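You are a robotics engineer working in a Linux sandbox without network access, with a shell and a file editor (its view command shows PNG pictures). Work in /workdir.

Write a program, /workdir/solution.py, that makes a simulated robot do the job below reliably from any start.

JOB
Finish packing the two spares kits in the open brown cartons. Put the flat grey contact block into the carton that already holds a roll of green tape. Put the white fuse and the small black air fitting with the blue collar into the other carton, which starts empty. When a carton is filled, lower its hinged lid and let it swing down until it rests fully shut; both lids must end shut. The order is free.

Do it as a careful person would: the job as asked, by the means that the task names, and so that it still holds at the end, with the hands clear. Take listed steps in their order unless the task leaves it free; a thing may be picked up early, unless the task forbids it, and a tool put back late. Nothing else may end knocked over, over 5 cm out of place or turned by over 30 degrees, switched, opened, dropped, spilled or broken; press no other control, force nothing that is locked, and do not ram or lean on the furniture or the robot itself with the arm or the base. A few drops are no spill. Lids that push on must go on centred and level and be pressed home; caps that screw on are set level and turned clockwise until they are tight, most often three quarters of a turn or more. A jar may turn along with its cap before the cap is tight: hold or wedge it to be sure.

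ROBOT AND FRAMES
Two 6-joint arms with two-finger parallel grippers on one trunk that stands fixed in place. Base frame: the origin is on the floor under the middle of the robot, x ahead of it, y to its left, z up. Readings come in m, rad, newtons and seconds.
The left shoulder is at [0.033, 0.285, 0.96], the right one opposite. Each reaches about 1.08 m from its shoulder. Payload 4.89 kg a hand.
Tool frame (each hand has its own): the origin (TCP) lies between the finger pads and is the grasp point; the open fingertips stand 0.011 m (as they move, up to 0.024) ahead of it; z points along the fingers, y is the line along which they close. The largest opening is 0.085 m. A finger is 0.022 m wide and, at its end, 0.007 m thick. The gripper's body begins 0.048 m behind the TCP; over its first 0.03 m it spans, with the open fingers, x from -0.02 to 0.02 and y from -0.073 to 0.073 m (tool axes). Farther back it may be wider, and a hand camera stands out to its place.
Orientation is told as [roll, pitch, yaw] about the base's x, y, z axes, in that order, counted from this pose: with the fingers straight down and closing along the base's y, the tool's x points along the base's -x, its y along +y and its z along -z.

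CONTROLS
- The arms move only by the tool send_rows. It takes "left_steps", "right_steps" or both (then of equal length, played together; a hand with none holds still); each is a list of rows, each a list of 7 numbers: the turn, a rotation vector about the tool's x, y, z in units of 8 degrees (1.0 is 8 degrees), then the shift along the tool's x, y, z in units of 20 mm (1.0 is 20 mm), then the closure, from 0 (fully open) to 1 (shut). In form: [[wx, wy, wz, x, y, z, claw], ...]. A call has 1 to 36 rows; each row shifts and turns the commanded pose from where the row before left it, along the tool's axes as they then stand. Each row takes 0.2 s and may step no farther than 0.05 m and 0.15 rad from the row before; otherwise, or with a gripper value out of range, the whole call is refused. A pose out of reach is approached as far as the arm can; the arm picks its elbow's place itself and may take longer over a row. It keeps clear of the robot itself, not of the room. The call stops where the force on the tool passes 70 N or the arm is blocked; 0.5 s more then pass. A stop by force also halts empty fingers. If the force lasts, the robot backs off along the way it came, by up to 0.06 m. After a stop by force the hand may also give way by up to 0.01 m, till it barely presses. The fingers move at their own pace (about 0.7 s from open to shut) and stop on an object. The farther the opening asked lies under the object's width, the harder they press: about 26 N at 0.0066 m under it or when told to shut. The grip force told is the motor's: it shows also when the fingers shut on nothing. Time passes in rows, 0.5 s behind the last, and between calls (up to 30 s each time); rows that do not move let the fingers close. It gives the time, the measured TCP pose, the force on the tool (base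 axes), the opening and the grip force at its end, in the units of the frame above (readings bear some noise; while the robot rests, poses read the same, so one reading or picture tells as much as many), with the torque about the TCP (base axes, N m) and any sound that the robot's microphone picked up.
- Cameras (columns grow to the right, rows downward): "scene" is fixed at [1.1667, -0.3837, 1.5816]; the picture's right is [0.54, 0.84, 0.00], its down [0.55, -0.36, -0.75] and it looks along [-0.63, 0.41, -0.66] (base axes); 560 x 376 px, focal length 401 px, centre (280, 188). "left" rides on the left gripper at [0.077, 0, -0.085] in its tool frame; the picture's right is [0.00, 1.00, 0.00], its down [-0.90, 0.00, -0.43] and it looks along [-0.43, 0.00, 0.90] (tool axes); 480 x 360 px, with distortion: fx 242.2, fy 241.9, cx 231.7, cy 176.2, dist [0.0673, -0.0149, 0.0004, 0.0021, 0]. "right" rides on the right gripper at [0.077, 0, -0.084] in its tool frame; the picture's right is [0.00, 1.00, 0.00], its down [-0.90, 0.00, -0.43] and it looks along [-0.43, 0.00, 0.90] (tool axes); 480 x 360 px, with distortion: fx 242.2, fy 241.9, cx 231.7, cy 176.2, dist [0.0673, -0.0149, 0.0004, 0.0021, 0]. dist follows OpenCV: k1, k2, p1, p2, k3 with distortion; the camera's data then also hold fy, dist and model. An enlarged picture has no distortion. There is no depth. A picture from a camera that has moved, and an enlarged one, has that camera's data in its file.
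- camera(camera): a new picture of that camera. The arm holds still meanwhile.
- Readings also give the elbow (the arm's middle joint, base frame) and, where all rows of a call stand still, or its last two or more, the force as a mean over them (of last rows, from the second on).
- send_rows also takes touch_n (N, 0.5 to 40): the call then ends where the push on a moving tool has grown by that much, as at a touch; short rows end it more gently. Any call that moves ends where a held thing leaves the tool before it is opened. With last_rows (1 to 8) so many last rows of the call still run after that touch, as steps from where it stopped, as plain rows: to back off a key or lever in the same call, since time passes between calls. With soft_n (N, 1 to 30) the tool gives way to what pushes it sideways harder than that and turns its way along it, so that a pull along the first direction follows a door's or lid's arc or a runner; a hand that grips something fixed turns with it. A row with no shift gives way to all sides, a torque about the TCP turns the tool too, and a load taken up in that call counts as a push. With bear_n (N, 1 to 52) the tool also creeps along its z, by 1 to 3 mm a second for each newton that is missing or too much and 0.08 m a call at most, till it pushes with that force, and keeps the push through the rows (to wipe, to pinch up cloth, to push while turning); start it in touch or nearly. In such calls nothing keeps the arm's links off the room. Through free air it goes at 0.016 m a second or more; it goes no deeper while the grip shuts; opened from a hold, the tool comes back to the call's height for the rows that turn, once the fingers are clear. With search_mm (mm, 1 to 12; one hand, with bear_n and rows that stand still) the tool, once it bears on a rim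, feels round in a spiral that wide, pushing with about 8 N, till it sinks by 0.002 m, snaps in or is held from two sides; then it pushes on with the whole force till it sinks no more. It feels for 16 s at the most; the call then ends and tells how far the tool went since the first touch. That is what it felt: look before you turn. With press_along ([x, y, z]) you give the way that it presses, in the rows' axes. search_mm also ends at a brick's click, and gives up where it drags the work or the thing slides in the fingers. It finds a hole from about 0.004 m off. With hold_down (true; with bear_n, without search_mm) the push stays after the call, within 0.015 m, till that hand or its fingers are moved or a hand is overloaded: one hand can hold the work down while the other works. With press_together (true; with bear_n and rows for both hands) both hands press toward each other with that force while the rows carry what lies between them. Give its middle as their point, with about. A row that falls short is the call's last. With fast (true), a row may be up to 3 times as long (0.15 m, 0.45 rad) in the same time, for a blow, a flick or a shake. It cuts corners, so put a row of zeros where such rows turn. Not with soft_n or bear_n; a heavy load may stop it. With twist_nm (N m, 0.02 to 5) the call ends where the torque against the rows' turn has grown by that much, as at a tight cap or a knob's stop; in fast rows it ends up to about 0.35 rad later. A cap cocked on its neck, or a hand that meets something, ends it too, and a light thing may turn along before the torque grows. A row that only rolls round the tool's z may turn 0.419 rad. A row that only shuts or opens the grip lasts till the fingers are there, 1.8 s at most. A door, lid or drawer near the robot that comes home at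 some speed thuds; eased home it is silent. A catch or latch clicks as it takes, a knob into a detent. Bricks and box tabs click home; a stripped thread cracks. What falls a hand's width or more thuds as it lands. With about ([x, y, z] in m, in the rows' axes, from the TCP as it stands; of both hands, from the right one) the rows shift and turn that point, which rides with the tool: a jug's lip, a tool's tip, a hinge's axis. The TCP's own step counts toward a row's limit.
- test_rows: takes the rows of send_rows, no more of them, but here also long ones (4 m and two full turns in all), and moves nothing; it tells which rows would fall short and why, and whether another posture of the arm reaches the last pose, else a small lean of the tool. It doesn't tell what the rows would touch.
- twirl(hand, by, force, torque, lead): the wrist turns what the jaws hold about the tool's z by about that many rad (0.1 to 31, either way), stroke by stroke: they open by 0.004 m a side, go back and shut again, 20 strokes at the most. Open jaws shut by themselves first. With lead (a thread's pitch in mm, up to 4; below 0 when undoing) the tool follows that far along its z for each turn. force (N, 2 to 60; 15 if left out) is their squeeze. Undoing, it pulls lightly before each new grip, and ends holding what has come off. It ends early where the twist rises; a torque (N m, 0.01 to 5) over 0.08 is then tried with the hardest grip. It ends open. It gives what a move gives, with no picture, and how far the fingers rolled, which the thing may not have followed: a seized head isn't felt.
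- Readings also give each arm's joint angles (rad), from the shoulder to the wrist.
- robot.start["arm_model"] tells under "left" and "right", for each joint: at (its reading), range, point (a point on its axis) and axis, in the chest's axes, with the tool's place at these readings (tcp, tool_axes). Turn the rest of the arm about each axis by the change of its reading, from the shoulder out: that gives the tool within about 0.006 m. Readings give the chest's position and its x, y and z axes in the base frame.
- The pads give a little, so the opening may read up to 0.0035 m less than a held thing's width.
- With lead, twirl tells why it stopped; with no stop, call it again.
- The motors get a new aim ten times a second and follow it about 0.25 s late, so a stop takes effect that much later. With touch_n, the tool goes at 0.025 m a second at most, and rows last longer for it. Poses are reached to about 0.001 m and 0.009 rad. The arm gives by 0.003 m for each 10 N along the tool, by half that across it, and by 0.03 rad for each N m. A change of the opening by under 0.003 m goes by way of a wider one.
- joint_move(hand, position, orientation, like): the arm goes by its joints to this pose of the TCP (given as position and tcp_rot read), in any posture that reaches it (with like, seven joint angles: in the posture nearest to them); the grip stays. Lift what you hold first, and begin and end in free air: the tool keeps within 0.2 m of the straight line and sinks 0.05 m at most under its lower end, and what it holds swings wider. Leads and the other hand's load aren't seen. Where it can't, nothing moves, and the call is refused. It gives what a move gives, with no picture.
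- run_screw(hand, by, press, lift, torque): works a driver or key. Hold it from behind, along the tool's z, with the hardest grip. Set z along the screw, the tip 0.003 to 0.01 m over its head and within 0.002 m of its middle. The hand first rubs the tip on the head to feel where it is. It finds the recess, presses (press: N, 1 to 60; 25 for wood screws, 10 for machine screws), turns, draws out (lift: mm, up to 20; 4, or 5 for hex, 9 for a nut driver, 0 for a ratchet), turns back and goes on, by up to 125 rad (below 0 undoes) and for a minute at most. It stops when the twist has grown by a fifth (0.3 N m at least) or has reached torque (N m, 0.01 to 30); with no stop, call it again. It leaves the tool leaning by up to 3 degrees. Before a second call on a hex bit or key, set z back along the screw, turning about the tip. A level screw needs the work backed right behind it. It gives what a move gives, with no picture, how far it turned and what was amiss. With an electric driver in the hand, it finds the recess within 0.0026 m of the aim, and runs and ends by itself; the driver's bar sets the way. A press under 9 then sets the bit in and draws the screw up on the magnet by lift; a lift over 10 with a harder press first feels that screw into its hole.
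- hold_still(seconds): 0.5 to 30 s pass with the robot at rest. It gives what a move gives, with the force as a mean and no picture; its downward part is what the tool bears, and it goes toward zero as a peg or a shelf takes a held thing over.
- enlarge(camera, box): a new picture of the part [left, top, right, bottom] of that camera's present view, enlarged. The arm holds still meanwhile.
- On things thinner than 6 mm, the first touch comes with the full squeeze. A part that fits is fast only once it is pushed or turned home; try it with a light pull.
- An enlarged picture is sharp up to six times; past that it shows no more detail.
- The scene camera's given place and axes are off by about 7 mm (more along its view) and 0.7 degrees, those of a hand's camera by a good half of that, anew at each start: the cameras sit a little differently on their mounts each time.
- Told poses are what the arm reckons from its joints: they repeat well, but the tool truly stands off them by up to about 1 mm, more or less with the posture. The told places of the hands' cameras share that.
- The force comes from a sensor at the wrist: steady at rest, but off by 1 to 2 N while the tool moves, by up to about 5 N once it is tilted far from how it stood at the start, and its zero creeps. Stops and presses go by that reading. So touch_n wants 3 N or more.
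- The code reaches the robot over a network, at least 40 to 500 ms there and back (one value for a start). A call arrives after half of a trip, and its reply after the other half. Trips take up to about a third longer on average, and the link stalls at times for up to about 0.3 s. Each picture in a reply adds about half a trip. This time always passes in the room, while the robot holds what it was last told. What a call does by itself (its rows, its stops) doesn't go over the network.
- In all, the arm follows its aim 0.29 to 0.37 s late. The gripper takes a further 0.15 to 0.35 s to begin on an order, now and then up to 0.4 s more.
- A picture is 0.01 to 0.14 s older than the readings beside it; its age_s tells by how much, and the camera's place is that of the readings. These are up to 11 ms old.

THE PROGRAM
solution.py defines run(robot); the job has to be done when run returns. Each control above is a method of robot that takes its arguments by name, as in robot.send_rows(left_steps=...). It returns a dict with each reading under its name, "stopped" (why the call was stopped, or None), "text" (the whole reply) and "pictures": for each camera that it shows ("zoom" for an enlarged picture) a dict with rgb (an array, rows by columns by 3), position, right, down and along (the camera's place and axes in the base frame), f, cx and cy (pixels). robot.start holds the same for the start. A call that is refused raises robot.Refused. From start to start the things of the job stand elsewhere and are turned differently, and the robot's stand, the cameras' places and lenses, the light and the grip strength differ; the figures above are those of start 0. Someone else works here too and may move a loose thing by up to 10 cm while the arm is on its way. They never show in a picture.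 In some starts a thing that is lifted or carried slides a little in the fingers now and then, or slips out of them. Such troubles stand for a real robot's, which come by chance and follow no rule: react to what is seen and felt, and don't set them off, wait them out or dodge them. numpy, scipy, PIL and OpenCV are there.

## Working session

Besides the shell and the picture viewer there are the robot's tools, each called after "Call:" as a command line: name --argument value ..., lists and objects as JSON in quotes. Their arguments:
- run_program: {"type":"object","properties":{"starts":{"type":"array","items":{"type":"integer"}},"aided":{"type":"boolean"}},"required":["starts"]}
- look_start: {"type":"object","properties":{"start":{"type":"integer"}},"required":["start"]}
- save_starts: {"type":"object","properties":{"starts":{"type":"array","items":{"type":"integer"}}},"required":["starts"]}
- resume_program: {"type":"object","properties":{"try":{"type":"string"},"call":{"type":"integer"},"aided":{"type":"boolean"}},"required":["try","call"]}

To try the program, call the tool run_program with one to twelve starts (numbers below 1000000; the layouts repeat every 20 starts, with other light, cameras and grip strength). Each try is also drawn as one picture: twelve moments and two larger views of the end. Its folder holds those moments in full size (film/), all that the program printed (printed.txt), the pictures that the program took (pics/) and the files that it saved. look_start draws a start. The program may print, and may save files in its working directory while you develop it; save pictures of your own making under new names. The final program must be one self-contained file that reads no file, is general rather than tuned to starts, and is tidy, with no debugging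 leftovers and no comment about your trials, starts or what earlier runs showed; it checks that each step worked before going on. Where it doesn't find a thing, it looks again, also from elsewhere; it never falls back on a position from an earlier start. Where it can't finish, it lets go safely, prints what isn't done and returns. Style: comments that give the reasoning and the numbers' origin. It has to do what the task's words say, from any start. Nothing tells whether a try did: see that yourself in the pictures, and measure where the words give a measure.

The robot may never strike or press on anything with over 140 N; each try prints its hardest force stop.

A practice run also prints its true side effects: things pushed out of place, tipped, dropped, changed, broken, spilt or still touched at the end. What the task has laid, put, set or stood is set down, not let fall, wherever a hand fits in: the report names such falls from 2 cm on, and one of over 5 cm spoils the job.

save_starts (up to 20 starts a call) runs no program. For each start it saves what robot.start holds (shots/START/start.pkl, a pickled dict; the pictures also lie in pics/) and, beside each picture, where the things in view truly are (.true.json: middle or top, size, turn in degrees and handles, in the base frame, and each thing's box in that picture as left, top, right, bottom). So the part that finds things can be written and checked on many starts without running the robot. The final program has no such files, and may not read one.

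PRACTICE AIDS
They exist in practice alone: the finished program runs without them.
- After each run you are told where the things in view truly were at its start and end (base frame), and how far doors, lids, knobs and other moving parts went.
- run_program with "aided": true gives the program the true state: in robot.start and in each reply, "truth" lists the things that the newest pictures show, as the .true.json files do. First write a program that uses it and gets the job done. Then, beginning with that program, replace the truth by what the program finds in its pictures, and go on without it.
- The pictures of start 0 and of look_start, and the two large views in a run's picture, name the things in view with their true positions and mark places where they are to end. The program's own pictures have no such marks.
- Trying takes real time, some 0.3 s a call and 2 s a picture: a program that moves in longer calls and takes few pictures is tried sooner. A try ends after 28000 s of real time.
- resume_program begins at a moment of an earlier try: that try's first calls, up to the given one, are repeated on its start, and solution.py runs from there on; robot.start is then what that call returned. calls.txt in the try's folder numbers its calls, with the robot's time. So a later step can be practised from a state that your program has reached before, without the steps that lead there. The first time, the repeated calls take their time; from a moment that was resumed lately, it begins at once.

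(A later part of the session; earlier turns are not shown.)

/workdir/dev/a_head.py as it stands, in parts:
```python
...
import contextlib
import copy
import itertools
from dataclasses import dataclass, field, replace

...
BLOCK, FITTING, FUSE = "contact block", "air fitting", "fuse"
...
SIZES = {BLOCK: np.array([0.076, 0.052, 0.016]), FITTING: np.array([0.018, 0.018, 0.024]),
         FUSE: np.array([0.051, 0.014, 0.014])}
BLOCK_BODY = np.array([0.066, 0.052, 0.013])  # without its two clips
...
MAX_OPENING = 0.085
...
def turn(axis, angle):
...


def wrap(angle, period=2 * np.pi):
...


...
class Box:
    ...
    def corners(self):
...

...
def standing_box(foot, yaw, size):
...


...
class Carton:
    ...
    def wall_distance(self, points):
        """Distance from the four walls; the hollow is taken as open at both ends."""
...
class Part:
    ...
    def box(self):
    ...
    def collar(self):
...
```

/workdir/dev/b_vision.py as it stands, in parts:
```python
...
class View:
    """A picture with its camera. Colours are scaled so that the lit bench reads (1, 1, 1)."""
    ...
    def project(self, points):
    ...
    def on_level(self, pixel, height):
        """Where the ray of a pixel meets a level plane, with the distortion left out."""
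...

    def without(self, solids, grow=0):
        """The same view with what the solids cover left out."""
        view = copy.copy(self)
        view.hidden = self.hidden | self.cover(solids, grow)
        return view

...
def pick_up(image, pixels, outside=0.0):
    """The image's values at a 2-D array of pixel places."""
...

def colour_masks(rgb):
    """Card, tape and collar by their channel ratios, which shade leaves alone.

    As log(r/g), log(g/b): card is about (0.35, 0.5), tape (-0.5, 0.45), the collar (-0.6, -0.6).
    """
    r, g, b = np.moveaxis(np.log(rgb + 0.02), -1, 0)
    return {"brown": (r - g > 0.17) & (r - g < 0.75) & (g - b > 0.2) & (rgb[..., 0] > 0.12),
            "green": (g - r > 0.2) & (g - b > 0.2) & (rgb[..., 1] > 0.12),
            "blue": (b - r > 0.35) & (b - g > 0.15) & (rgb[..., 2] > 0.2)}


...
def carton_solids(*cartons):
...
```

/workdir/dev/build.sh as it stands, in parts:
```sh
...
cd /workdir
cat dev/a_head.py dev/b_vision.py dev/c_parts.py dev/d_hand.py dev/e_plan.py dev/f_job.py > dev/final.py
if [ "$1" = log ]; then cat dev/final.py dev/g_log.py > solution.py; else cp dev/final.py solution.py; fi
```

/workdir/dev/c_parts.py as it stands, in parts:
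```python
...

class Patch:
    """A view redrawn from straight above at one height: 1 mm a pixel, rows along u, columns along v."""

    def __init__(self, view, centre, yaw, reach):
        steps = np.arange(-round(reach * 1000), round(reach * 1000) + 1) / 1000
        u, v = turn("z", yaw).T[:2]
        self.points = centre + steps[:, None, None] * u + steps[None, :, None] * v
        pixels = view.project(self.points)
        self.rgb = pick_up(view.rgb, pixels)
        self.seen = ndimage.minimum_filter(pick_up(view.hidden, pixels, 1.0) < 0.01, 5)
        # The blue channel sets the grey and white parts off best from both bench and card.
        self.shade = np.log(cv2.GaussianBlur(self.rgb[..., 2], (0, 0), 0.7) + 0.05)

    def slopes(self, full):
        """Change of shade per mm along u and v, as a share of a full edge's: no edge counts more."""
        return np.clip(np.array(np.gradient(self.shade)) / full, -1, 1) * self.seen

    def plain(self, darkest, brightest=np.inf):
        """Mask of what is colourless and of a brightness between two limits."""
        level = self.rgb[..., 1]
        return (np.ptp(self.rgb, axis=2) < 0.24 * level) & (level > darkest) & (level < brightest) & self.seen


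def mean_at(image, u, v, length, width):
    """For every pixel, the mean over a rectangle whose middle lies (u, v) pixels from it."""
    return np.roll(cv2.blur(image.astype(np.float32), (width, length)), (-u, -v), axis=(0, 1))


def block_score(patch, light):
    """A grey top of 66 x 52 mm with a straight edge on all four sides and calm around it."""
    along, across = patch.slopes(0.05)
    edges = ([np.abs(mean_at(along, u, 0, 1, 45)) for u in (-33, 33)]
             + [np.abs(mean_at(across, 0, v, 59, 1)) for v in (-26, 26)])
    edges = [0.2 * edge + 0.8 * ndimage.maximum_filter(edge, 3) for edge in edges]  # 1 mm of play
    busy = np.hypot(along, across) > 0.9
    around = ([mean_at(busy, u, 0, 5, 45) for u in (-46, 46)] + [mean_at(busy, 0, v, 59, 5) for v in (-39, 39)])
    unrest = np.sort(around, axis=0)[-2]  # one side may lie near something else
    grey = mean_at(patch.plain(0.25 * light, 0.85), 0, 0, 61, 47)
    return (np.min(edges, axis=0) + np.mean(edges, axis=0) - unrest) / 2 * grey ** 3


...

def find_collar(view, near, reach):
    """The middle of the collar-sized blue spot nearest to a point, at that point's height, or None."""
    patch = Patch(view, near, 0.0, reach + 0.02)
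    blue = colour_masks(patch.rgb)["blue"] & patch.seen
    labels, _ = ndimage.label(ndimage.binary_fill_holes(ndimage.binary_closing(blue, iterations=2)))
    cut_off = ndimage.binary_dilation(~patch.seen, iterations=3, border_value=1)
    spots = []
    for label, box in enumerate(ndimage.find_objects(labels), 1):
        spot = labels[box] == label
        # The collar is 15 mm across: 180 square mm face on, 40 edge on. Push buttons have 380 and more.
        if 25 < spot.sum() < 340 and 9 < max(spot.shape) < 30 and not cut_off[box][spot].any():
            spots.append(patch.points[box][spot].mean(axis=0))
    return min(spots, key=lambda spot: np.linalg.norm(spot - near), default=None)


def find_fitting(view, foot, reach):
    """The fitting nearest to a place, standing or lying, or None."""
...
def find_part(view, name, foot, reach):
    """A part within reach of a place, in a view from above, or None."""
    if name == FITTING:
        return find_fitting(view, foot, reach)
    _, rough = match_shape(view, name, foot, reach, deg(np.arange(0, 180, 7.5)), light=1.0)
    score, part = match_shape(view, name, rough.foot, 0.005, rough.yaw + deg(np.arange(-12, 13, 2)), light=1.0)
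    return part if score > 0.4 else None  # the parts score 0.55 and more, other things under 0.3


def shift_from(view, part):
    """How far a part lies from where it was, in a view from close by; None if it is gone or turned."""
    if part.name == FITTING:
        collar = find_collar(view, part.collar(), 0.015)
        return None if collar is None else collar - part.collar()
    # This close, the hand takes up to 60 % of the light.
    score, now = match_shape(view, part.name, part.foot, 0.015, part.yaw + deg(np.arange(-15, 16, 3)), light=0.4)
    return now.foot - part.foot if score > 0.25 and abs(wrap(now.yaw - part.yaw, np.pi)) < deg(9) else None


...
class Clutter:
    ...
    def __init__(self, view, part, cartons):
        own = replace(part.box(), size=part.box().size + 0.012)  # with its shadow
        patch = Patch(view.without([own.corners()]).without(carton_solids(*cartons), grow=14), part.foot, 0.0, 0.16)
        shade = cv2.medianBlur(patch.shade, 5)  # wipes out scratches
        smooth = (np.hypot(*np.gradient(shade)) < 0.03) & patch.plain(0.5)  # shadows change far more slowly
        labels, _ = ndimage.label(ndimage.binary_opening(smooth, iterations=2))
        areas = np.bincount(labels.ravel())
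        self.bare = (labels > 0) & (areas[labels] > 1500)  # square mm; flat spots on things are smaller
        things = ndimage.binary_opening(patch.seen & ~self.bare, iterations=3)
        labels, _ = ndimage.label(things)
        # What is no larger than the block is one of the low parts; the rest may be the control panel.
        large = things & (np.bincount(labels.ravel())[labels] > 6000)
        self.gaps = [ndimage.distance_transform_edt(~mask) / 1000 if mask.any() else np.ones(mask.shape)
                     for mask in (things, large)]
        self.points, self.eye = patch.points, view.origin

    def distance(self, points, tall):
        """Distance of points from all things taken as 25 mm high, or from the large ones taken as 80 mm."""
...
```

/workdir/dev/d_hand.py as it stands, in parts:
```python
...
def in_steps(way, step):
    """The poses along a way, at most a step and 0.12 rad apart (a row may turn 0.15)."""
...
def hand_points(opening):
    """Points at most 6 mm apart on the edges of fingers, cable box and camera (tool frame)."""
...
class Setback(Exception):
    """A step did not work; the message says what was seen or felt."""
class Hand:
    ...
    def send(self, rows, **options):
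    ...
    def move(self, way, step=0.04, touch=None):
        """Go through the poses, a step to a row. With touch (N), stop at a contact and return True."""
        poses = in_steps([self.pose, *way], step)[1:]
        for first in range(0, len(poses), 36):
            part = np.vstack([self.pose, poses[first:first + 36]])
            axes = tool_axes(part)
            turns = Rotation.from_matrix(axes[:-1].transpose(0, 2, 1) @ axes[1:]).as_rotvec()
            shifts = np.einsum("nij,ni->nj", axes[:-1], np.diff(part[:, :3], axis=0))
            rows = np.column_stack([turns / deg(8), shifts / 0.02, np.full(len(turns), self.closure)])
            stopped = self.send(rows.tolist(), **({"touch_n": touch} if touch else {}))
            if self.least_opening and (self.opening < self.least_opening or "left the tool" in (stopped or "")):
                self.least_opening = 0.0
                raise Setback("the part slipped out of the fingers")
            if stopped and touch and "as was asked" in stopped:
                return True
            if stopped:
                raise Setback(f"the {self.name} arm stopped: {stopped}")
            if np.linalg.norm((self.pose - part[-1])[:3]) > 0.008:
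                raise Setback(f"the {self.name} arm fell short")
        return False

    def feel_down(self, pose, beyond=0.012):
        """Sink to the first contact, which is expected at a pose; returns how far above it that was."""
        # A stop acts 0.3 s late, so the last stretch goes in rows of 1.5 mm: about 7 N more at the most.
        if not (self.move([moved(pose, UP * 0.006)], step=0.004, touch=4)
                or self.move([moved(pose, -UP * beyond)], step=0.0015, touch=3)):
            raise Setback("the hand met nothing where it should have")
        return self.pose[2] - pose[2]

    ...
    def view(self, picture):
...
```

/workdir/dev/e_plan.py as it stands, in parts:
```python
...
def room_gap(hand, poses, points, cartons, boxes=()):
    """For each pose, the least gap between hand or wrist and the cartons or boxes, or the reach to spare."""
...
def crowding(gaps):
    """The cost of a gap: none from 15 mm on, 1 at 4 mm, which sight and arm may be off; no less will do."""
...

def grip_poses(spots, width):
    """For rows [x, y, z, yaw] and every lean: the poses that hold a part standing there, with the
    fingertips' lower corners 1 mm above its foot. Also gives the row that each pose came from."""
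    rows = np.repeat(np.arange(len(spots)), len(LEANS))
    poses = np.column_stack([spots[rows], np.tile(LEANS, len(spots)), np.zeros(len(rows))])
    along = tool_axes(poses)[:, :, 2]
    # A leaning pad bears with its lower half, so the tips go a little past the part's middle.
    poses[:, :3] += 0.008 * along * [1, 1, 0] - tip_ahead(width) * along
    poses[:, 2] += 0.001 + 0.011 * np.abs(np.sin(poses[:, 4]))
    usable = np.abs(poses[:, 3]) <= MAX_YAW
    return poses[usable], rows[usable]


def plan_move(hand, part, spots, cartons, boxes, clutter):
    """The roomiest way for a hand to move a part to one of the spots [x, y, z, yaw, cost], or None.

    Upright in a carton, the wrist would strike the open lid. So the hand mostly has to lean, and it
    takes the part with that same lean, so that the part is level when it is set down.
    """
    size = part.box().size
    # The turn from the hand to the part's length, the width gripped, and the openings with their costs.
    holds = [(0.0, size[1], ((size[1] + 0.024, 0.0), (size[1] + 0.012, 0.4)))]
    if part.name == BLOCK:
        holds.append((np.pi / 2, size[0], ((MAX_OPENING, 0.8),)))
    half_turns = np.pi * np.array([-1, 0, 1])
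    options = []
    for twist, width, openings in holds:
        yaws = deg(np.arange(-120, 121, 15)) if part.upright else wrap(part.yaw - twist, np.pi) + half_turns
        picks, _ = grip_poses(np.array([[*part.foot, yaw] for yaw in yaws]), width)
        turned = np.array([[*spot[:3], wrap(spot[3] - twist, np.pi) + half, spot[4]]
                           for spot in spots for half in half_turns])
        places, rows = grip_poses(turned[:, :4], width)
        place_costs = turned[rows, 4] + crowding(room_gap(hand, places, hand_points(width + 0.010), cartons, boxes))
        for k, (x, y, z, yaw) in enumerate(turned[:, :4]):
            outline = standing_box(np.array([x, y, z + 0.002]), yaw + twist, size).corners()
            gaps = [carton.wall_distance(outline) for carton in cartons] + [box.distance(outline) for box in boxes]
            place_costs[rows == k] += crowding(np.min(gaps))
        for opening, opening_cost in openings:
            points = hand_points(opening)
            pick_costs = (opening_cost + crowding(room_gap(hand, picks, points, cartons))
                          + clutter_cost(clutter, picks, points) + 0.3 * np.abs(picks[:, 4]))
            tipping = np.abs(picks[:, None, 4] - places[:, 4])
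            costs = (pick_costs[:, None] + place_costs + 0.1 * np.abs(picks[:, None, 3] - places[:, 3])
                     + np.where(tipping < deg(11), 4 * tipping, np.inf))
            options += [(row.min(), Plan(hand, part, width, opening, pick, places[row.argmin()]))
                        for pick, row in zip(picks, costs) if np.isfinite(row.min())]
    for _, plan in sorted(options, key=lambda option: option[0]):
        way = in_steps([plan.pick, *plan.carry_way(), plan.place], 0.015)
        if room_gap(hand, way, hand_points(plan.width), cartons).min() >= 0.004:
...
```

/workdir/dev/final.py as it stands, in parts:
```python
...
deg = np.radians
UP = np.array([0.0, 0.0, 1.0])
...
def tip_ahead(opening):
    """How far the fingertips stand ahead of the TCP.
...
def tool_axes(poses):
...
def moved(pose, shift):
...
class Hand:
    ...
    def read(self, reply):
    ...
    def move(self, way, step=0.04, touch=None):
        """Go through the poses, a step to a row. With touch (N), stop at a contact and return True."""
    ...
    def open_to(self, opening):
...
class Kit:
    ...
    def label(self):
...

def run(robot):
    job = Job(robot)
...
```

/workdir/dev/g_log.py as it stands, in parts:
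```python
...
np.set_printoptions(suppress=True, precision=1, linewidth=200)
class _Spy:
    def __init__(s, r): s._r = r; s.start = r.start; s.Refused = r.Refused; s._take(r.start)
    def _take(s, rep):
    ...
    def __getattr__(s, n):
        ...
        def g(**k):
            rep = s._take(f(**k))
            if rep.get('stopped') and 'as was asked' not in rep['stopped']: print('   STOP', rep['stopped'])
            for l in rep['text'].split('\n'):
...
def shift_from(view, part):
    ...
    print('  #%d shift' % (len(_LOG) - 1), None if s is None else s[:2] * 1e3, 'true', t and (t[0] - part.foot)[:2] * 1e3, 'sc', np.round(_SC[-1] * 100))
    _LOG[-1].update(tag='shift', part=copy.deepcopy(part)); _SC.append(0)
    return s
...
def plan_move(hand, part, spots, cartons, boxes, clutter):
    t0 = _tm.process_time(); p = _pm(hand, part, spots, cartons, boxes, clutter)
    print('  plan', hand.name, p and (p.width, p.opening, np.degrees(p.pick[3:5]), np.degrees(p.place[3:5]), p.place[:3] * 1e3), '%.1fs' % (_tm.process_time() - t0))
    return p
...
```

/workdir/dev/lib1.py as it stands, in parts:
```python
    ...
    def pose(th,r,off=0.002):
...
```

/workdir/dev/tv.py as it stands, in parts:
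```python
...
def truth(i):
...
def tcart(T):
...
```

Call:
run_program --starts '[20]' --aided true

```text
start 20: the program crashed; ended at 214 s after 145 calls; force stops 0; side effects: none; picture: runs/007_start20/film.png
truly, at the start (base frame, m): contact block middle [0.64, 0.03, 0.808], turned -90.0 degrees; mains coil carton top [0.67, 0.2, 0.803], turned 0.0 degrees; mains coil carton lid middle [0.67, 0.308, 0.955], turned to 110.1 degrees (shut 0.0, open 150.0); fuse middle [0.66, -0.07, 0.807], turned -90.0 degrees; low volt carton top [0.65, -0.25, 0.803], turned 180.0 degrees; air fitting middle [0.74, -0.02, 0.811], turned -90.0 degrees; low volt carton lid middle [0.65, -0.359, 0.955], turned to 110.1 degrees (shut 0.0, open 150.0); carton middle [0.67, 0.2, 0.838], turned 0.0 degrees; insulating tape middle [0.67, 0.2, 0.812], turned -90.0 degrees
truly, at the end (base frame, m): mains coil carton lid middle [0.67, 0.197, 0.878], turned to -0.0 degrees (shut 0.0, open 150.0); fuse middle [0.643, -0.235, 0.81], turned -170.0 degrees; low volt carton top [0.65, -0.25, 0.803], turned 180.0 degrees; air fitting middle [0.683, -0.25, 0.814], turned -90.0 degrees; low volt carton lid middle [0.65, -0.359, 0.955], turned to 110.1 degrees (shut 0.0, open 150.0)
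truly, parts that move: mains coil carton lid turns from 0 (shut) to 150 (open) degrees: 110.1 at the start, -0 to 110.1 on the way, -0 at the end; low volt carton lid turns from 0 (shut) to 150 (open) degrees: 110.1 at the start, 110.1 to 110.1 on the way, 110.1 at the end; stop button slides from 0 (shut) to 4 (open) mm: -0 at the start, -0 to -0 on the way, -0 at the end; pick button slides from 0 (shut) to 4 (open) mm: -0 at the start, -0 to -0 on the way, -0 at the end; run button slides from 0 (shut) to 4 (open) mm: -0 at the start, -0 to -0 on the way, -0 at the end; lower button slides from 0 (shut) to 4 (open) mm: -0 at the start, -0 to -0 on the way, -0 at the end; test button slides from 0 (shut) to 4 (open) mm: -0 at the start, -0 to -0 on the way, -0 at the end; belt speed dial turns from -60 (shut) to 60 (open) degrees: 0 at the start, 0 to 0 on the way, 0 at the end
#40 find fuse 0.11 (array([ 907.5, -112.9,  800.4]), -32, False) err (array([264.5, 122.1,  -2.6]), -42, 93) sc 55.0
  #41 find fuse 0.11 (array([ 936.5, -168.9,  800.4]), 37, False) err (array([293.5,  66.1,  -2.6]), 27, 93) sc 58.0
  #42 find fuse 0.11 (array([ 933.2, -176.2,  800.4]), 62, False) err (array([290.2,  58.8,  -2.6]), 52, 93) sc 55.0
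  plan right None 0.6s
  plan left None 0.6s
  plan right None 0.1s
  plan left None 0.1s
The fuse: there is no room for the fingers around it.
  #43 find fuse 0.11 (array([ 867.1, -136.4,  800.4]), 35, False) err (array([224.1,  98.6,  -2.6]), 25, 93) sc 54.0
  #44 find fuse 0.11 (array([ 864.3, -112.5,  800.4]), 37, False) err (array([221.3, 122.5,  -2.6]), 27, 93) sc 58.0
  plan right None 0.5s
  plan left None 0.5s
  plan right None 0.1s
  plan left None 0.1s
The fuse: there is no room for the fingers around it.
  #45 find fuse 0.11 (array([ 940.3, -169.4,  800.4]), 33, False) err (array([297.3,  65.6,  -2.6]), 23, 93) sc 56.0
  #46 find fuse 0.11 (array([ 865.2, -138.4,  800.4]), 31, False) err (array([222.2,  96.6,  -2.6]), 21, 93) sc 58.0
  #47 find fuse 0.11 (array([ 864.2, -112.1,  800.4]), 37, False) err (array([221.2, 122.9,  -2.6]), 27, 93) sc 58.0
  plan right None 0.6s
  plan left None 0.6s
  plan right None 0.1s
  plan left None 0.1s
The fuse: there is no room for the fingers around it.
  #48 find fuse 0.11 (array([ 940.6, -169.6,  800.4]), 33, False) err (array([297.6,  65.4,  -2.6]), 23, 93) sc 57.0
  #49 find fuse 0.11 (array([ 865.7, -137.3,  800.4]), 34, False) err (array([222.7,  97.7,  -2.6]), 24, 93) sc 59.0
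  #50 find fuse 0.11 (array([ 864.3, -111.9,  800.4]), 37, False) err (array([221.3, 123.1,  -2.6]), 27, 93) sc 59.0
  plan right None 0.5s
  plan left None 0.5s
  plan right None 0.1s
  plan left None 0.1s
The fuse: there is no room for the fingers around it.
Not done: the fuse is not in the carton without tape; the lid of the carton without tape is not shut.
time 213.7
Traceback (most recent call last):
  File "solution.py", line 1215, in run
    print('time', _NOW[0]); _pk.dump(_LOG, open('log.pkl', 'wb'))
                            ~~~~~~~~^^^^^^^^^^^^^^^^^^^^^^^^^^^^^
_pickle.PicklingError: Can't pickle <class '<run_path>.Part'>: import of module '<run_path>' failed
```

```bash
cd /workdir && head -60 runs/007_start20/printed.txt | cut -c1-190; wc -l dev/final.py; ls runs/007_start20/pics | head -3; ls runs/007_start20/pics | wc -l
```

```text
  #0 carton [ 648.  -250.2  800.5] [180.  109.8] 1.0
  #2 carton [668.7 199.  799. ] [  0.1 109.9] 0.98
  #4 find conta 0.19 (array([638.4,  30.4, 799.7]), 0, False) err (array([-1.6,  0.4, -0.3]), 0, 0) sc 90.0
  #5 find conta 0.11 (array([639.4,  30.4, 799.7]), 0, False) err (array([-0.6,  0.4, -0.3]), 0, 0) sc 82.0
  plan left (np.float64(0.052), np.float64(0.076), array([ 0., 15.]), array([ 0.1, 15. ]), array([666.2, 199. , 845.6])) 0.4s
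  #6 shift [-1. -0.] true [ 0.6 -0.4] sc 70.0
  touch -0.6 w 76.4
  #7 shift [-0.  -0.3] true [ 0.6 -0.4] sc 68.0
  #8 carton [668.9 199.4 799. ] [  0.2 109.9] 0.87
  touch 0.5 w 52.0
  #9 carton [668.5 198.9 800.2] [360.1 109.9] 0.98
  touch -1.4 w 60.3
  #11 carton [668.7 199.1 801. ] [360.2  -1.7] 0.99
  #12 find air f 0.19 (array([737.4, -20.6, 799.1]), 0, True) err (array([-2.6, -0.6, -0.9]), -90, 0) sc 0
  #13 find air f 0.11 (array([739.1, -20.7, 799.1]), 0, True) err (array([-0.9, -0.7, -0.9]), -90, 0) sc 0
  plan right (np.float64(0.018), np.float64(0.041999999999999996), array([ 0., 20.]), array([-0., 20.]), array([ 675.4, -250.2,  829.8])) 0.6s
  #14 shift [2.3 0.6] true [0.9 0.7] sc 0
  touch 1.5 w 42.4
  #15 shift [ 1.  -0.2] true [0.9 0.1] sc 0
  #16 carton [ 651.  -249.5  799.9] [179.5 109.1] 0.96
  touch 0.2 w 17.9
  #17 carton [ 647.7 -250.5  801. ] [180.1 109.8] 0.99
  #19 find fuse 0.19 (array([658.2, -71.4, 800.6]), 90, False) err (array([-1.8, -1.4,  0.6]), 0, 0) sc 64.0
  #20 find fuse 0.11 (array([660.7, -70.4, 800.6]), 89, False) err (array([ 0.7, -0.4,  0.6]), -1, 0) sc 65.0
  plan right (np.float64(0.014), np.float64(0.038), array([89.3, 10. ]), array([ 0.1, 10. ]), array([ 632.8, -250.5,  830.6])) 0.5s
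  #21 shift [-0.1  4. ] true [-0.7  0.4] sc 55.0
  touch -0.2 w 38.0
  #22 shift [0.4 8.3] true [-0.6  0.4] sc 62.0
The fuse: the part slipped out of the fingers.
   STOP stopped in row 1 (right hand): the held thing left the tool; the commanded pose is now the measured one
  #23 find fuse 0.11 None err None sc 20.0
  #24 find fuse 0.19 (array([819.4, -59.7, 800.4]), -45, False) err (array([176.4, 175.3,  -2.6]), -55, 93) sc 46.0
  #25 find fuse 0.11 (array([ 908.5, -113.3,  800.4]), -31, False) err (array([265.5, 121.7,  -2.6]), -41, 93) sc 56.0
  #26 find fuse 0.11 (array([ 864.5, -115. ,  800.4]), 36, False) err (array([221.5, 120. ,  -2.6]), 26, 93) sc 57.0
  #27 find fuse 0.11 (array([ 865.3, -110.4,  800.4]), 27, False) err (array([222.3, 124.6,  -2.6]), 17, 93) sc 48.0
  plan right None 0.5s
  plan left None 0.5s
  plan right None 0.1s
  plan left None 0.1s
The fuse: there is no room for the fingers around it.
  #28 find fuse 0.11 (array([ 939. , -168.9,  800.4]), 36, False) err (array([296. ,  66.1,  -2.6]), 26, 93) sc 57.0
  #29 find fuse 0.11 (array([ 864.7, -137.8,  800.4]), 30, False) err (array([221.7,  97.2,  -2.6]), 20, 93) sc 57.0
  #30 find fuse 0.11 (array([ 864.5, -111.5,  800.4]), 37, False) err (array([221.5, 123.5,  -2.6]), 27, 93) sc 58.0
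  plan right None 0.5s
  plan left None 0.5s
  plan right None 0.1s
  plan left None 0.1s
The fuse: there is no room for the fingers around it.
  #31 find fuse 0.11 (array([ 937.3, -169.2,  800.4]), 37, False) err (array([294.3,  65.8,  -2.6]), 27, 93) sc 55.0
  #32 find fuse 0.11 (array([ 867.2, -134.8,  800.4]), 40, False) err (array([224.2, 100.2,  -2.6]), 30, 93) sc 56.0
  #33 find fuse 0.11 (array([ 846.2, -241.9,  800.4]), 50, False) err (array([203.2,  -6.9,  -2.6]), 40, 93) sc 58.0
  #34 find fuse 0.19 (array([819.1, -59.3, 800.4]), -45, False) err (array([176.1, 175.7,  -2.6]), -55, 93) sc 45.0
  #35 find fuse 0.11 (array([820.7, -60.9, 800.4]), -48, False) err (array([177.7, 174.1,  -2.6]), -58, 93) sc 55.0
  plan right None 0.5s
  plan left None 0.5s
  plan right None 0.1s
  plan left None 0.1s
The fuse: there is no room for the fingers around it.
  #36 find fuse 0.11 (array([ 908.4, -112.9,  800.4]), -32, False) err (array([265.4, 122.1,  -2.6]), -42, 93) sc 57.0
  #37 find fuse 0.11 (array([ 864.4, -113.4,  800.4]), 32, False) err (array([221.4, 121.6,  -2.6]), 22, 93) sc 55.0
1153 dev/final.py
000_left.json
000_left.png
000_right.json
108
```

View /workdir/runs/007_start20/film.png

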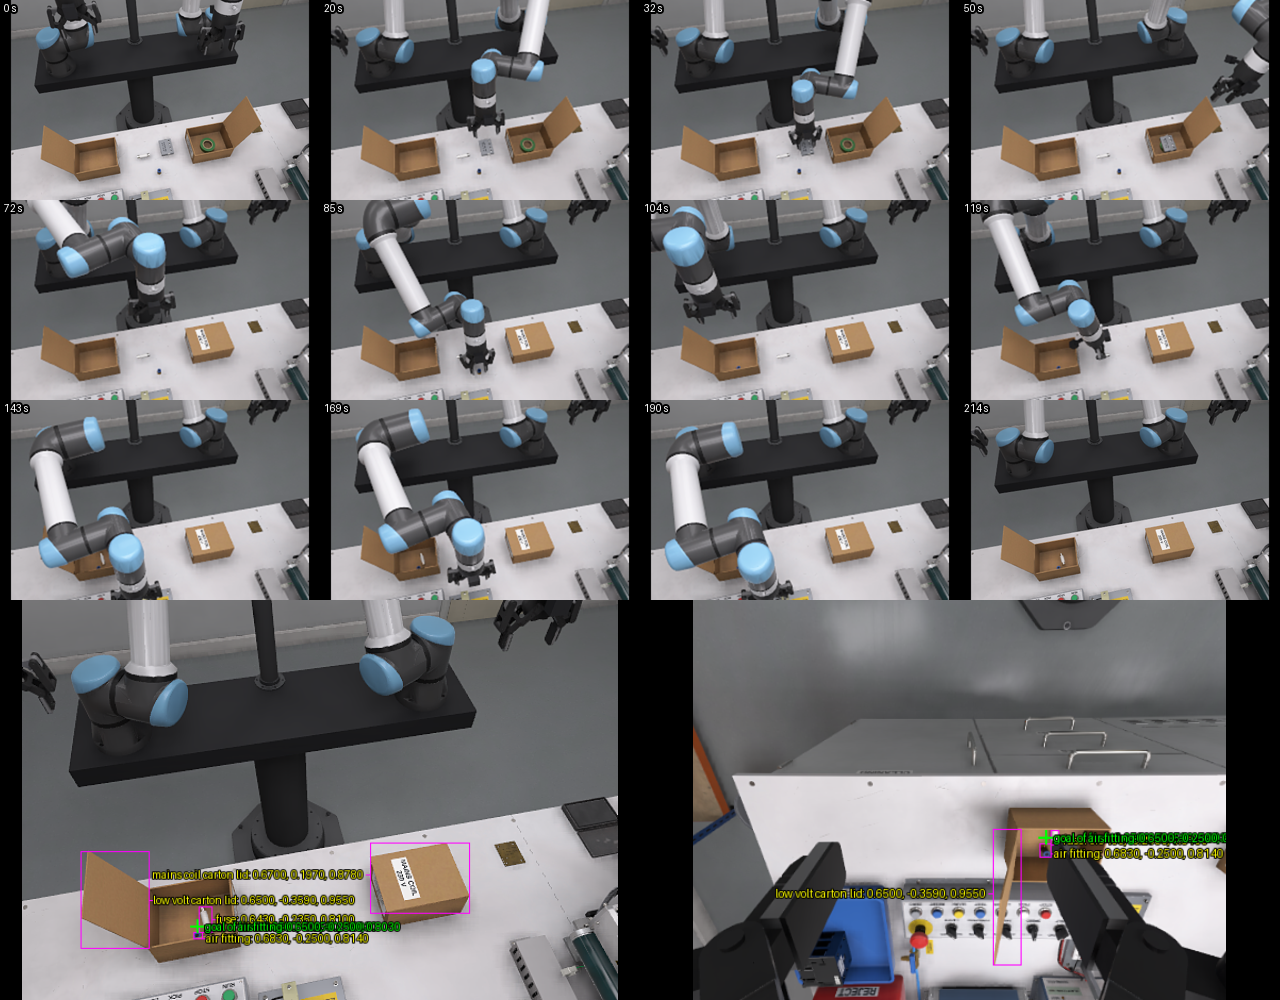

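```bash
cd /workdir && ls runs/007_start20; sed -n '78,96p' runs/007_start20/calls.txt | cut -c1-330; echo; grep -n -i -B6 -A3 "left the" runs/005_start2/printed.txt | cut -c1-200 | head -30
```

```text
calls.txt
film
film.png
log.pkl
pics
printed.txt
solution.py
78 128.6 s send_rows
79 131.8 s send_rows
80 132.6 s send_rows
81 134.5 s send_rows
82 134.5 s enlarge
83 136.9 s send_rows
84 137.0 s enlarge
85 140.6 s send_rows
86 140.6 s enlarge
87 142.8 s send_rows
88 142.8 s enlarge
89 144.7 s send_rows
90 144.7 s enlarge
91 147.5 s send_rows
92 148.3 s send_rows
93 148.4 s enlarge
94 150.3 s send_rows
95 150.4 s enlarge
96 152.2 s send_rows
```

```bash
cd /workdir && sed -n '62,80p' runs/007_start20/calls.txt | tr '\n' ';'; cat > solution.py <<'EOF'
import numpy as np
exec(open('/workdir/dev/final.py').read().replace('def run(robot)','def run0(robot)')) if False else None
EOF
cat dev/final.py > solution.py; cat >> solution.py <<'EOF'
class H(Hand):
    def calibrate(s,p): pass
def run(robot):
    robot.start.setdefault('pictures',{}).setdefault('right',None)
    robot.start.setdefault('chest position',[0,0,.96])
    h=H(robot,'right');h.closure=1.0
    def show(tag):
        r=robot.camera(camera='right');t=[t for t in r['truth'] if t['name']=='fuse'][0]
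        R=tool_axes(h.pose);print(tag,h.opening,np.round(h.pose,3),'rel tip',np.round(((np.array(t['centre'])-h.pose[:3])@R-[0,0,tip_ahead(h.opening)])*1e3,1),t['yaw'],t['tilt'])
    show('start');h.open_to(0);show('shut')
    for k in range(5): h.move([moved(h.pose,UP*.019)],step=.015);show('up')
    a=h.pose.copy();b=np.array([.6328,-.2505,a[2],0,deg(10),0])
    for p in np.linspace(a,b,7)[1:]:
        try: h.move([p],step=.025)
        except Setback as e: print(e)
        show('over')
EOF
```

```text
62 104.2 s send_rows;63 104.3 s camera;64 105.2 s enlarge;65 107.2 s send_rows;66 107.2 s enlarge;67 111.1 s send_rows;68 111.1 s enlarge;69 115.8 s send_rows;70 118.9 s send_rows;71 118.9 s camera;72 119.9 s send_rows;73 122.2 s send_rows;74 124.0 s send_rows;75 124.9 s send_rows;76 124.9 s camera;77 126.5 s send_rows;78 128.6 s send_rows;79 131.8 s send_rows;80 132.6 s send_rows;
```

Call:
resume_program --try "007_start20" --call 76 --aided true

```text
start 20: the program ran to its end; ended at 140 s after 25 calls; force stops 0; side effects: none; picture: runs/008_start20/film.png
truly, at the start (base frame, m): contact block middle [0.64, 0.03, 0.808], turned -90.0 degrees; mains coil carton top [0.67, 0.2, 0.803], turned 0.0 degrees; mains coil carton lid middle [0.67, 0.308, 0.955], turned to 110.1 degrees (shut 0.0, open 150.0); fuse middle [0.66, -0.07, 0.807], turned -90.0 degrees; low volt carton top [0.65, -0.25, 0.803], turned 180.0 degrees; air fitting middle [0.74, -0.02, 0.811], turned -90.0 degrees; low volt carton lid middle [0.65, -0.359, 0.955], turned to 110.1 degrees (shut 0.0, open 150.0); carton middle [0.67, 0.2, 0.838], turned 0.0 degrees; insulating tape middle [0.67, 0.2, 0.812], turned -90.0 degrees
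truly, at the end (base frame, m): contact block middle [0.671, 0.2, 0.83], turned -90.0 degrees; mains coil carton top [0.67, 0.2, 0.803], turned 0.0 degrees; mains coil carton lid middle [0.67, 0.197, 0.878], turned to -0.0 degrees (shut 0.0, open 150.0); fuse middle [0.645, -0.218, 0.81], turned -162.0 degrees; low volt carton top [0.65, -0.25, 0.803], turned 180.0 degrees; air fitting middle [0.683, -0.25, 0.814], turned -90.0 degrees; low volt carton lid middle [0.65, -0.359, 0.955], turned to 110.1 degrees (shut 0.0, open 150.0); carton middle [0.65, -0.25, 0.838], turned 180.0 degrees; stop button middle [0.82, -0.242, 0.858], slid to -0.0 (shut 0.0, open 0.004); run button middle [0.82, -0.195, 0.858], slid to -0.0 (shut 0.0, open 0.004); pick button middle [0.82, -0.289, 0.858], slid to -0.0 (shut 0.0, open 0.004); lower button middle [0.82, -0.336, 0.858], slid to -0.0 (shut 0.0, open 0.004); belt direction switch middle [0.87, -0.202, 0.861], turned to 45.0 degrees (shut -45.0, open 45.0); belt speed dial middle [0.87, -0.263, 0.861], turned to 0.0 degrees (shut -60.0, open 60.0); test button middle [0.82, -0.383, 0.858], slid to -0.0 (shut 0.0, open 0.004); jaw switch middle [0.87, -0.324, 0.861], turned to -45.0 degrees (shut -45.0, open 45.0)
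truly, parts that move: mains coil carton lid turns from 0 (shut) to 150 (open) degrees: 110.1 at the start, -0 to 110.1 on the way, -0 at the end; low volt carton lid turns from 0 (shut) to 150 (open) degrees: 110.1 at the start, 110.1 to 110.1 on the way, 110.1 at the end; stop button slides from 0 (shut) to 4 (open) mm: -0 at the start, -0 to -0 on the way, -0 at the end; pick button slides from 0 (shut) to 4 (open) mm: -0 at the start, -0 to -0 on the way, -0 at the end; run button slides from 0 (shut) to 4 (open) mm: -0 at the start, -0 to -0 on the way, -0 at the end; lower button slides from 0 (shut) to 4 (open) mm: -0 at the start, -0 to -0 on the way, -0 at the end; test button slides from 0 (shut) to 4 (open) mm: -0 at the start, -0 to -0 on the way, -0 at the end; belt speed dial turns from -60 (shut) to 60 (open) degrees: 0 at the start, 0 to 0 on the way, 0 at the end
start 0.038 [ 0.661 -0.073  0.827  1.563  0.18   0.004] rel tip [ 0.4  0.6 -2.7] -90.0 0
shut 0.0135 [ 0.661 -0.074  0.827  1.563  0.18   0.004] rel tip [-0.3  0.6 -4.1] -90.0 0
up 0.0135 [ 0.661 -0.073  0.846  1.561  0.18   0.005] rel tip [ 0.3  0.1 -4. ] -90.0 0
up 0.0135 [ 0.661 -0.074  0.865  1.563  0.18   0.004] rel tip [ 0.1  0.9 -4. ] -90.0 0
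up 0.0135 [ 0.661 -0.074  0.884  1.563  0.18   0.004] rel tip [ 0.1  0.6 -4.2] -90.0 0
up 0.0135 [ 0.661 -0.074  0.902  1.563  0.18   0.004] rel tip [ 0.  -0.  -4.7] -90.0 0
up 0.0135 [ 0.661 -0.074  0.922  1.563  0.18   0.004] rel tip [-0.1  0.6 -4.4] -90.0 0
over 0.0135 [ 0.657 -0.103  0.922  1.298  0.175  0.003] rel tip [-0.2  0.8 -4.2] -105.0 0
over 0.0135 [ 0.65  -0.133  0.922  1.043  0.182  0.005] rel tip [-0.3  0.3 -4.3] -120.0 0
over 0.0135 [ 0.647 -0.162  0.922  0.779  0.181 -0.004] rel tip [ 0.4  0.4 -4.2] -135.0 0
over 0.0135 [ 0.642 -0.191  0.922  0.522  0.171 -0.002] rel tip [-0.   0.6 -3.6] -150.0 1
over 0.0 [ 0.638 -0.221  0.922  0.262  0.176  0.002] rel tip [12.4  0.6 86.8] -162.0 104
the right arm stopped: stopped in row 2 (right hand): the held thing left the tool; the commanded pose is now the measured one
over 0.0 [ 0.638 -0.221  0.921  0.267  0.176  0.   ] rel tip [12.2  0.7 86.5] -162.0 104
```

```bash
cd /workdir && cat > dev/ed.py <<'EOF'
def rep(f,*pairs):
    p='/workdir/dev/'+f;s=open(p).read()
    for a,b in zip(pairs[::2],pairs[1::2]):
        assert s.count(a)==1,(f,s.count(a),a[:70])
        s=s.replace(a,b)
    open(p,'w').write(s)
def between(f,a,b,new):
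    p='/workdir/dev/'+f;s=open(p).read();i=s.index(a);j=s.index(b,i) if b else len(s)
    open(p,'w').write(s[:i]+new+s[j:])
EOF
python3 - <<'EOF'
import sys;sys.path.insert(0,'/workdir/dev')
from ed import *
rep('a_head.py',"import copy\n","import copy\nimport functools\n")
rep('b_vision.py','''    def without(self, solids''','''    @functools.cached_property
    def bare(self):
        """Mask of the bare bench: pale smooth regions with a clear stretch of some 4 cm (50 pixels) in them."""
        shade = cv2.medianBlur(cv2.GaussianBlur(np.log(self.rgb[..., 2] + 0.05), (0, 0), 1.0), 5)  # without scratches
        smooth = (np.hypot(*np.gradient(shade)) < 0.02) & colourless(self.rgb) & (self.rgb[..., 1] > 0.5)
        labels, _ = ndimage.label(ndimage.binary_opening(smooth, iterations=2))
        clear = (ndimage.distance_transform_edt(np.pad(labels, 1))[1:-1, 1:-1] > 25) & (self.rgb[..., 1] > 0.8)
        return np.isin(labels, labels[clear])

    def without(self, solids''',
'''def colour_masks(rgb):''','''def colourless(rgb):
    return np.ptp(rgb, axis=-1) < 0.24 * rgb[..., 1]  # the block has 0.1, tape and card over 0.35


def colour_masks(rgb):''')
between('c_parts.py','class Patch','def find_collar','''class Patch:
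    """A view redrawn from straight above at one height: 1 mm a pixel, rows along u, columns along v."""

    def __init__(self, view, centre, yaw, reach):
        steps = np.arange(-round(reach * 1000), round(reach * 1000) + 1) / 1000
        u, v = turn("z", yaw).T[:2]
        self.view = view
        self.points = centre + steps[:, None, None] * u + steps[None, :, None] * v
        self.pixels = view.project(self.points).astype(np.float32)
        self.rgb = pick_up(view.rgb, self.pixels)
        self.seen = ndimage.minimum_filter(pick_up(view.hidden, self.pixels, 1.0) < 0.01, 5)

    def bare(self):
        return (pick_up(self.view.bare, self.pixels) > 0.5) & self.seen

    def slopes(self, full):
        """Change of shade per mm along u and v, as a share of a full edge's: no edge counts more."""
        # The blue channel sets the grey and white parts off best.
        shade = np.log(cv2.GaussianBlur(self.rgb[..., 2], (0, 0), 0.7) + 0.05)
        return np.clip(np.array(np.gradient(shade)) / full, -1, 1) * self.seen

    def plain(self, darkest, brightest=np.inf):
        """Mask of what is colourless and of a brightness between two limits."""
        return colourless(self.rgb) & (self.rgb[..., 1] > darkest) & (self.rgb[..., 1] < brightest) & self.seen


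def mean_at(image, u, v, length, width):
    """For every pixel, the mean over a rectangle whose middle lies (u, v) pixels from it."""
    return np.roll(cv2.blur(image.astype(np.float32), (width, length)), (-u, -v), axis=(0, 1))


def means_around(image, u, v):
    """The means over the four sides of a frame that lies u and v pixels from each pixel."""
    return ([mean_at(image, side * u, 0, 5, 2 * v - 15) for side in (-1, 1)]
            + [mean_at(image, 0, side * v, 2 * u - 31, 5) for side in (-1, 1)])


def on_bare_bench(patch, u, v):
    """1 where most of what is seen of such a frame is bare bench, falling to 0 where a quarter is."""
    share = np.sum(means_around(patch.bare(), u, v), axis=0) / (np.sum(means_around(patch.seen, u, v), axis=0) + 0.1)
    return np.clip((share - 0.25) / 0.3, 0, 1)


def block_score(patch, close):
    """A grey top of 66 x 52 mm with a straight edge on all four sides."""
    along, across = patch.slopes(0.05)
    edges = ([np.abs(mean_at(along, u, 0, 1, 45)) for u in (-33, 33)]
             + [np.abs(mean_at(across, 0, v, 59, 1)) for v in (-26, 26)])
    edges = [0.2 * edge + 0.8 * ndimage.maximum_filter(edge, 3) for edge in edges]  # 1 mm of play
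    grey = mean_at(patch.plain(0.1 if close else 0.25, 0.85), 0, 0, 61, 47)
    score = (np.min(edges, axis=0) + np.mean(edges, axis=0)) / 2 * grey ** 3
    return score if close else score * on_bare_bench(patch, 47, 40)


def fuse_score(patch, close):
    """Two chrome caps, 41 mm apart and streaked along the axis, with a smooth white body between them."""
    along, across = np.abs(patch.slopes(0.1))
    streaks = [mean_at(across, u, v, 11, 7) for u in (-20, 20) for v in (-4, 4)]
    rims = [mean_at(along, u, 0, 17, 9) for u in (-20, 20)]  # a long edge has streaks, but none of these
    caps = np.minimum((np.min(streaks, axis=0) + np.mean(streaks, axis=0)) / 2, 2.5 * np.min(rims, axis=0))
    busy = np.hypot(along, across)
    # One of the four sides may lie near something else.
    unrest = (np.sort(means_around(busy, 39, 15), axis=0)[-2] + mean_at(busy, 0, 0, 15, 5)) / 2
    score = (caps - unrest) / (caps + 0.15) * mean_at(patch.plain(0.3 if close else 0.7), 0, 0, 21, 7)
    return score if close else score * on_bare_bench(patch, 39, 17)


def match_shape(view, name, foot, reach, yaws, close=False):
    """The best match of the block or the fuse within reach of a place, and its score (1 at best).

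    In a close view the hand takes up to 60 % of the light, and the bench is too shaded to be told.
    """
    score, height = (block_score, BLOCK_BODY[2]) if name == BLOCK else (fuse_score, SIZES[FUSE][2] / 2)
    rim = 50  # pixels that the rectangles need around a middle
    peaks = []
    for yaw in yaws:
        patch = Patch(view, foot + UP * height, yaw, reach + rim / 1000)
        scores = score(patch, close)[rim:-rim, rim:-rim]
        peaks.append([scores.max(), *patch.points[rim:-rim, rim:-rim].reshape(-1, 3)[scores.argmax()], yaw])
    peaks = np.array(peaks)
    best = peaks[peaks[:, 0].argmax()]
    # The score has a flat top, so the turns that match nearly as well are averaged.
    like = np.linalg.norm(peaks[:, 1:4] - best[1:4], axis=1) < 0.006
    weights = np.maximum(peaks[:, 0] - best[0] + 0.1, 0) * like
    yaw = best[4] + np.average(wrap(peaks[:, 4] - best[4], np.pi), weights=weights)
    return best[0], Part(name, np.average(peaks[:, 1:4], axis=0, weights=weights) - UP * height, wrap(yaw, np.pi))


''')
rep('c_parts.py','def find_collar(view, near, reach):','def find_collar(view, near, reach, close=False):',
'''    spots = []
''','''    likely = np.ones(labels.shape) if close else on_bare_bench(patch, 30, 30)
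    spots = []
''',
'''        if 25 < spot.sum() < 340 and 9 < max(spot.shape) < 30 and not cut_off[box][spot].any():
''','''        if (25 < spot.sum() < 340 and 9 < max(spot.shape) < 30
                and not cut_off[box][spot].any() and likely[box][spot].mean() > 0.5):
''',"reach + 0.02)","reach + 0.035)",
"deg(np.arange(0, 180, 7.5)), light=1.0)","deg(np.arange(0, 180, 7.5)))","deg(np.arange(-12, 13, 2)), light=1.0)","deg(np.arange(-12, 13, 2)))",
"part.collar(), 0.015)","part.collar(), 0.015, close=True)","    # This close, the hand takes up to 60 % of the light.\n","","light=0.4)","close=True)")
between('c_parts.py',"        shade = cv2.medianBlur(patch.shade","        things = ","        self.bare = patch.bare()\n")
between('d_hand.py',"        poses = in_steps([self.pose, *way], step)[1:]","    def feel_down",'''        poses = in_steps([self.pose, *way], step)[1:]
        while len(poses):
            stretch = np.vstack([self.pose, poses[:36]])  # as many rows as a call takes
            axes = tool_axes(stretch)
            turns = Rotation.from_matrix(axes[:-1].transpose(0, 2, 1) @ axes[1:]).as_rotvec()
            shifts = np.einsum("nij,ni->nj", axes[:-1], np.diff(stretch[:, :3], axis=0))
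            rows = np.column_stack([turns / deg(8), shifts / 0.02, np.full(len(turns), self.closure)])
            stopped = self.send(rows.tolist(), **({"touch_n": touch} if touch else {}))
            if self.opening < self.least_opening:
                self.least_opening = 0.0
                raise Setback("it slipped out of the fingers")
            if stopped and "left the tool" in stopped:  # this stop can come a call after the opening has told
                rest = poses[np.linalg.norm(poses - self.pose, axis=1).argmin():]
                return self.move(rest, step, touch)
            if stopped and touch and "as was asked" in stopped:
                return True
            if stopped:
                raise Setback(f"the {self.name} arm {stopped}")
            if np.linalg.norm((self.pose - stretch[-1])[:3]) > 0.008:
                raise Setback(f"the {self.name} arm fell short")
            poses = poses[36:]
        return False

''')
rep('d_hand.py','if self.opening < self.least_opening:','if self.least_opening and self.opening < self.least_opening:')
rep('e_plan.py','def grip_poses(spots, width):','def grip_poses(spots, width, aside):',
'''fingertips' lower corners 1 mm above its foot. Also gives the row that each pose came from."""''','''fingertips' lower corners 1 mm above its foot and their middle that far aside, along the pads.
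    Also gives the row that each pose came from."""''',
'''    poses[:, 2] += 0.001''','''    poses[:, :2] += aside * np.column_stack([np.cos(poses[:, 3]), np.sin(poses[:, 3])])
    poses[:, 2] += 0.001''')
between('e_plan.py',"    # The turn from the hand","        for opening, opening_cost",'''    half_turns = np.pi * np.array([-1, 0, 1])
    options = []
    # Across its middle is the surest grip; beside a wall, only end to end or a little aside may be left.
    for twist, aside in itertools.product([0.0] if part.upright else [0.0, np.pi / 2], [0.0, -0.007, 0.007]):
        if options and min(option[0] for option in options) < 0.8:
            break
        width = size[0] if twist else size[1]
        yaws = deg(np.arange(-120, 121, 15)) if part.upright else wrap(part.yaw - twist, np.pi) + half_turns
        picks, _ = grip_poses(np.array([[*part.foot, yaw] for yaw in yaws]), width, aside)
        turned = np.array([[*spot[:3], wrap(spot[3] - twist, np.pi) + half, spot[4]]
                           for spot in spots for half in half_turns])
        places, rows = grip_poses(turned[:, :4], width, aside)
        place_costs = turned[rows, 4] + crowding(room_gap(hand, places, hand_points(width + 0.010), cartons, boxes))
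        for k in np.unique(rows):
            outline = standing_box(turned[k, :3] + UP * 0.002, turned[k, 3] + twist, size).corners()
            gaps = [carton.wall_distance(outline) for carton in cartons] + [box.distance(outline) for box in boxes]
            place_costs[rows == k] += crowding(np.min(gaps)) + 0.5 * twist + 100 * abs(aside)
''')
rep('e_plan.py',"        for opening, opening_cost in openings:\n","        for play, opening_cost in ((0.024, 0.0), (0.012, 0.4)):\n            opening = min(width + play, MAX_OPENING)\n")
rep('g_log.py',"part=copy.deepcopy(part)","part=copy.deepcopy(vars(part))",
"            if rep.get('stopped') and","            if n == 'send_rows': _CALLS.write('%d %s %s\\n' % (s.n, {a: (len(b) if a.endswith('steps') else b) for a, b in k.items()}, {a.split('_', 1)[-1]: b for a, b in rep.items() if a.startswith([q for q in k if q.endswith('steps')][0][:4]) and a.endswith(('position', 'force', 'width', 'rot'))}))\n            if rep.get('stopped') and",
"rep = s._take(f(**k))","rep = s._take(f(**k)); s.n += 1","s._r = r;","s._r = r; s.n = 0;","class _Spy:","_CALLS = open('moves.txt', 'w', buffering=1)\nclass _Spy:",
"p and (p.width, p.opening,","p and (round(p.width*1e3), round(p.opening*1e3),")
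EOF
dev/build.sh log
cat > dev/t9.py <<'EOF'
exec(open('dev/tv.py').read())
from PIL import Image
# false positives on the pictures of the crashed run: no fuse/block/fitting on the bench in these
fs=sorted(glob.glob('runs/007_start20/pics/*zoom*.json'));ims=[]
for f in fs[11:23]:
    p=json.load(open(f));p['rgb']=np.array(Image.open(f[:-5]+'.png').convert('RGB'));v=View(p)
    c=v.on_level(np.array(v.shape[::-1])/2,.8);v=v.without(carton_solids(*tcart(truth(0))),6)
    print(f[-22:-5],v.shape,[round(match_shape(v,n,c,.15,deg(np.arange(0,180,15)))[0],2) for n in(BLOCK,FUSE)],find_fitting(v,c,.15))
    im=p['rgb'].copy();im[v.bare]=im[v.bare]*[.7,1,.7];ims.append(cv2.resize(im,(400,300)))
cv2.imwrite('dev/v.png',np.vstack([np.hstack(ims[i:i+4]) for i in (0,4)])[...,::-1])
EOF
python3 dev/t9.py
```

```text
t20/pics/104_zoom (358, 480) [np.float64(0.15), np.float64(0.31)] None
t20/pics/106_zoom (358, 480) [np.float64(0.19), np.float64(0.41)] None
t20/pics/109_zoom (358, 480) [np.float64(0.27), np.float64(0.5)] None
t20/pics/111_zoom (358, 480) [np.float64(0.14), np.float64(0.48)] None
t20/pics/114_zoom (358, 480) [np.float64(0.18), np.float64(0.4)] None
t20/pics/117_zoom (358, 480) [np.float64(0.28), np.float64(0.5)] None
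t20/pics/119_zoom (358, 480) [np.float64(0.27), np.float64(0.52)] None
t20/pics/122_zoom (358, 480) [np.float64(0.2), np.float64(0.41)] None
t20/pics/124_zoom (358, 480) [np.float64(0.28), np.float64(0.53)] None
t20/pics/127_zoom (358, 480) [np.float64(0.24), np.float64(0.58)] None
t20/pics/129_zoom (358, 480) [np.float64(0.15), np.float64(0.28)] None
t20/pics/131_zoom (358, 480) [np.float64(0.2), np.float64(0.38)] None
```

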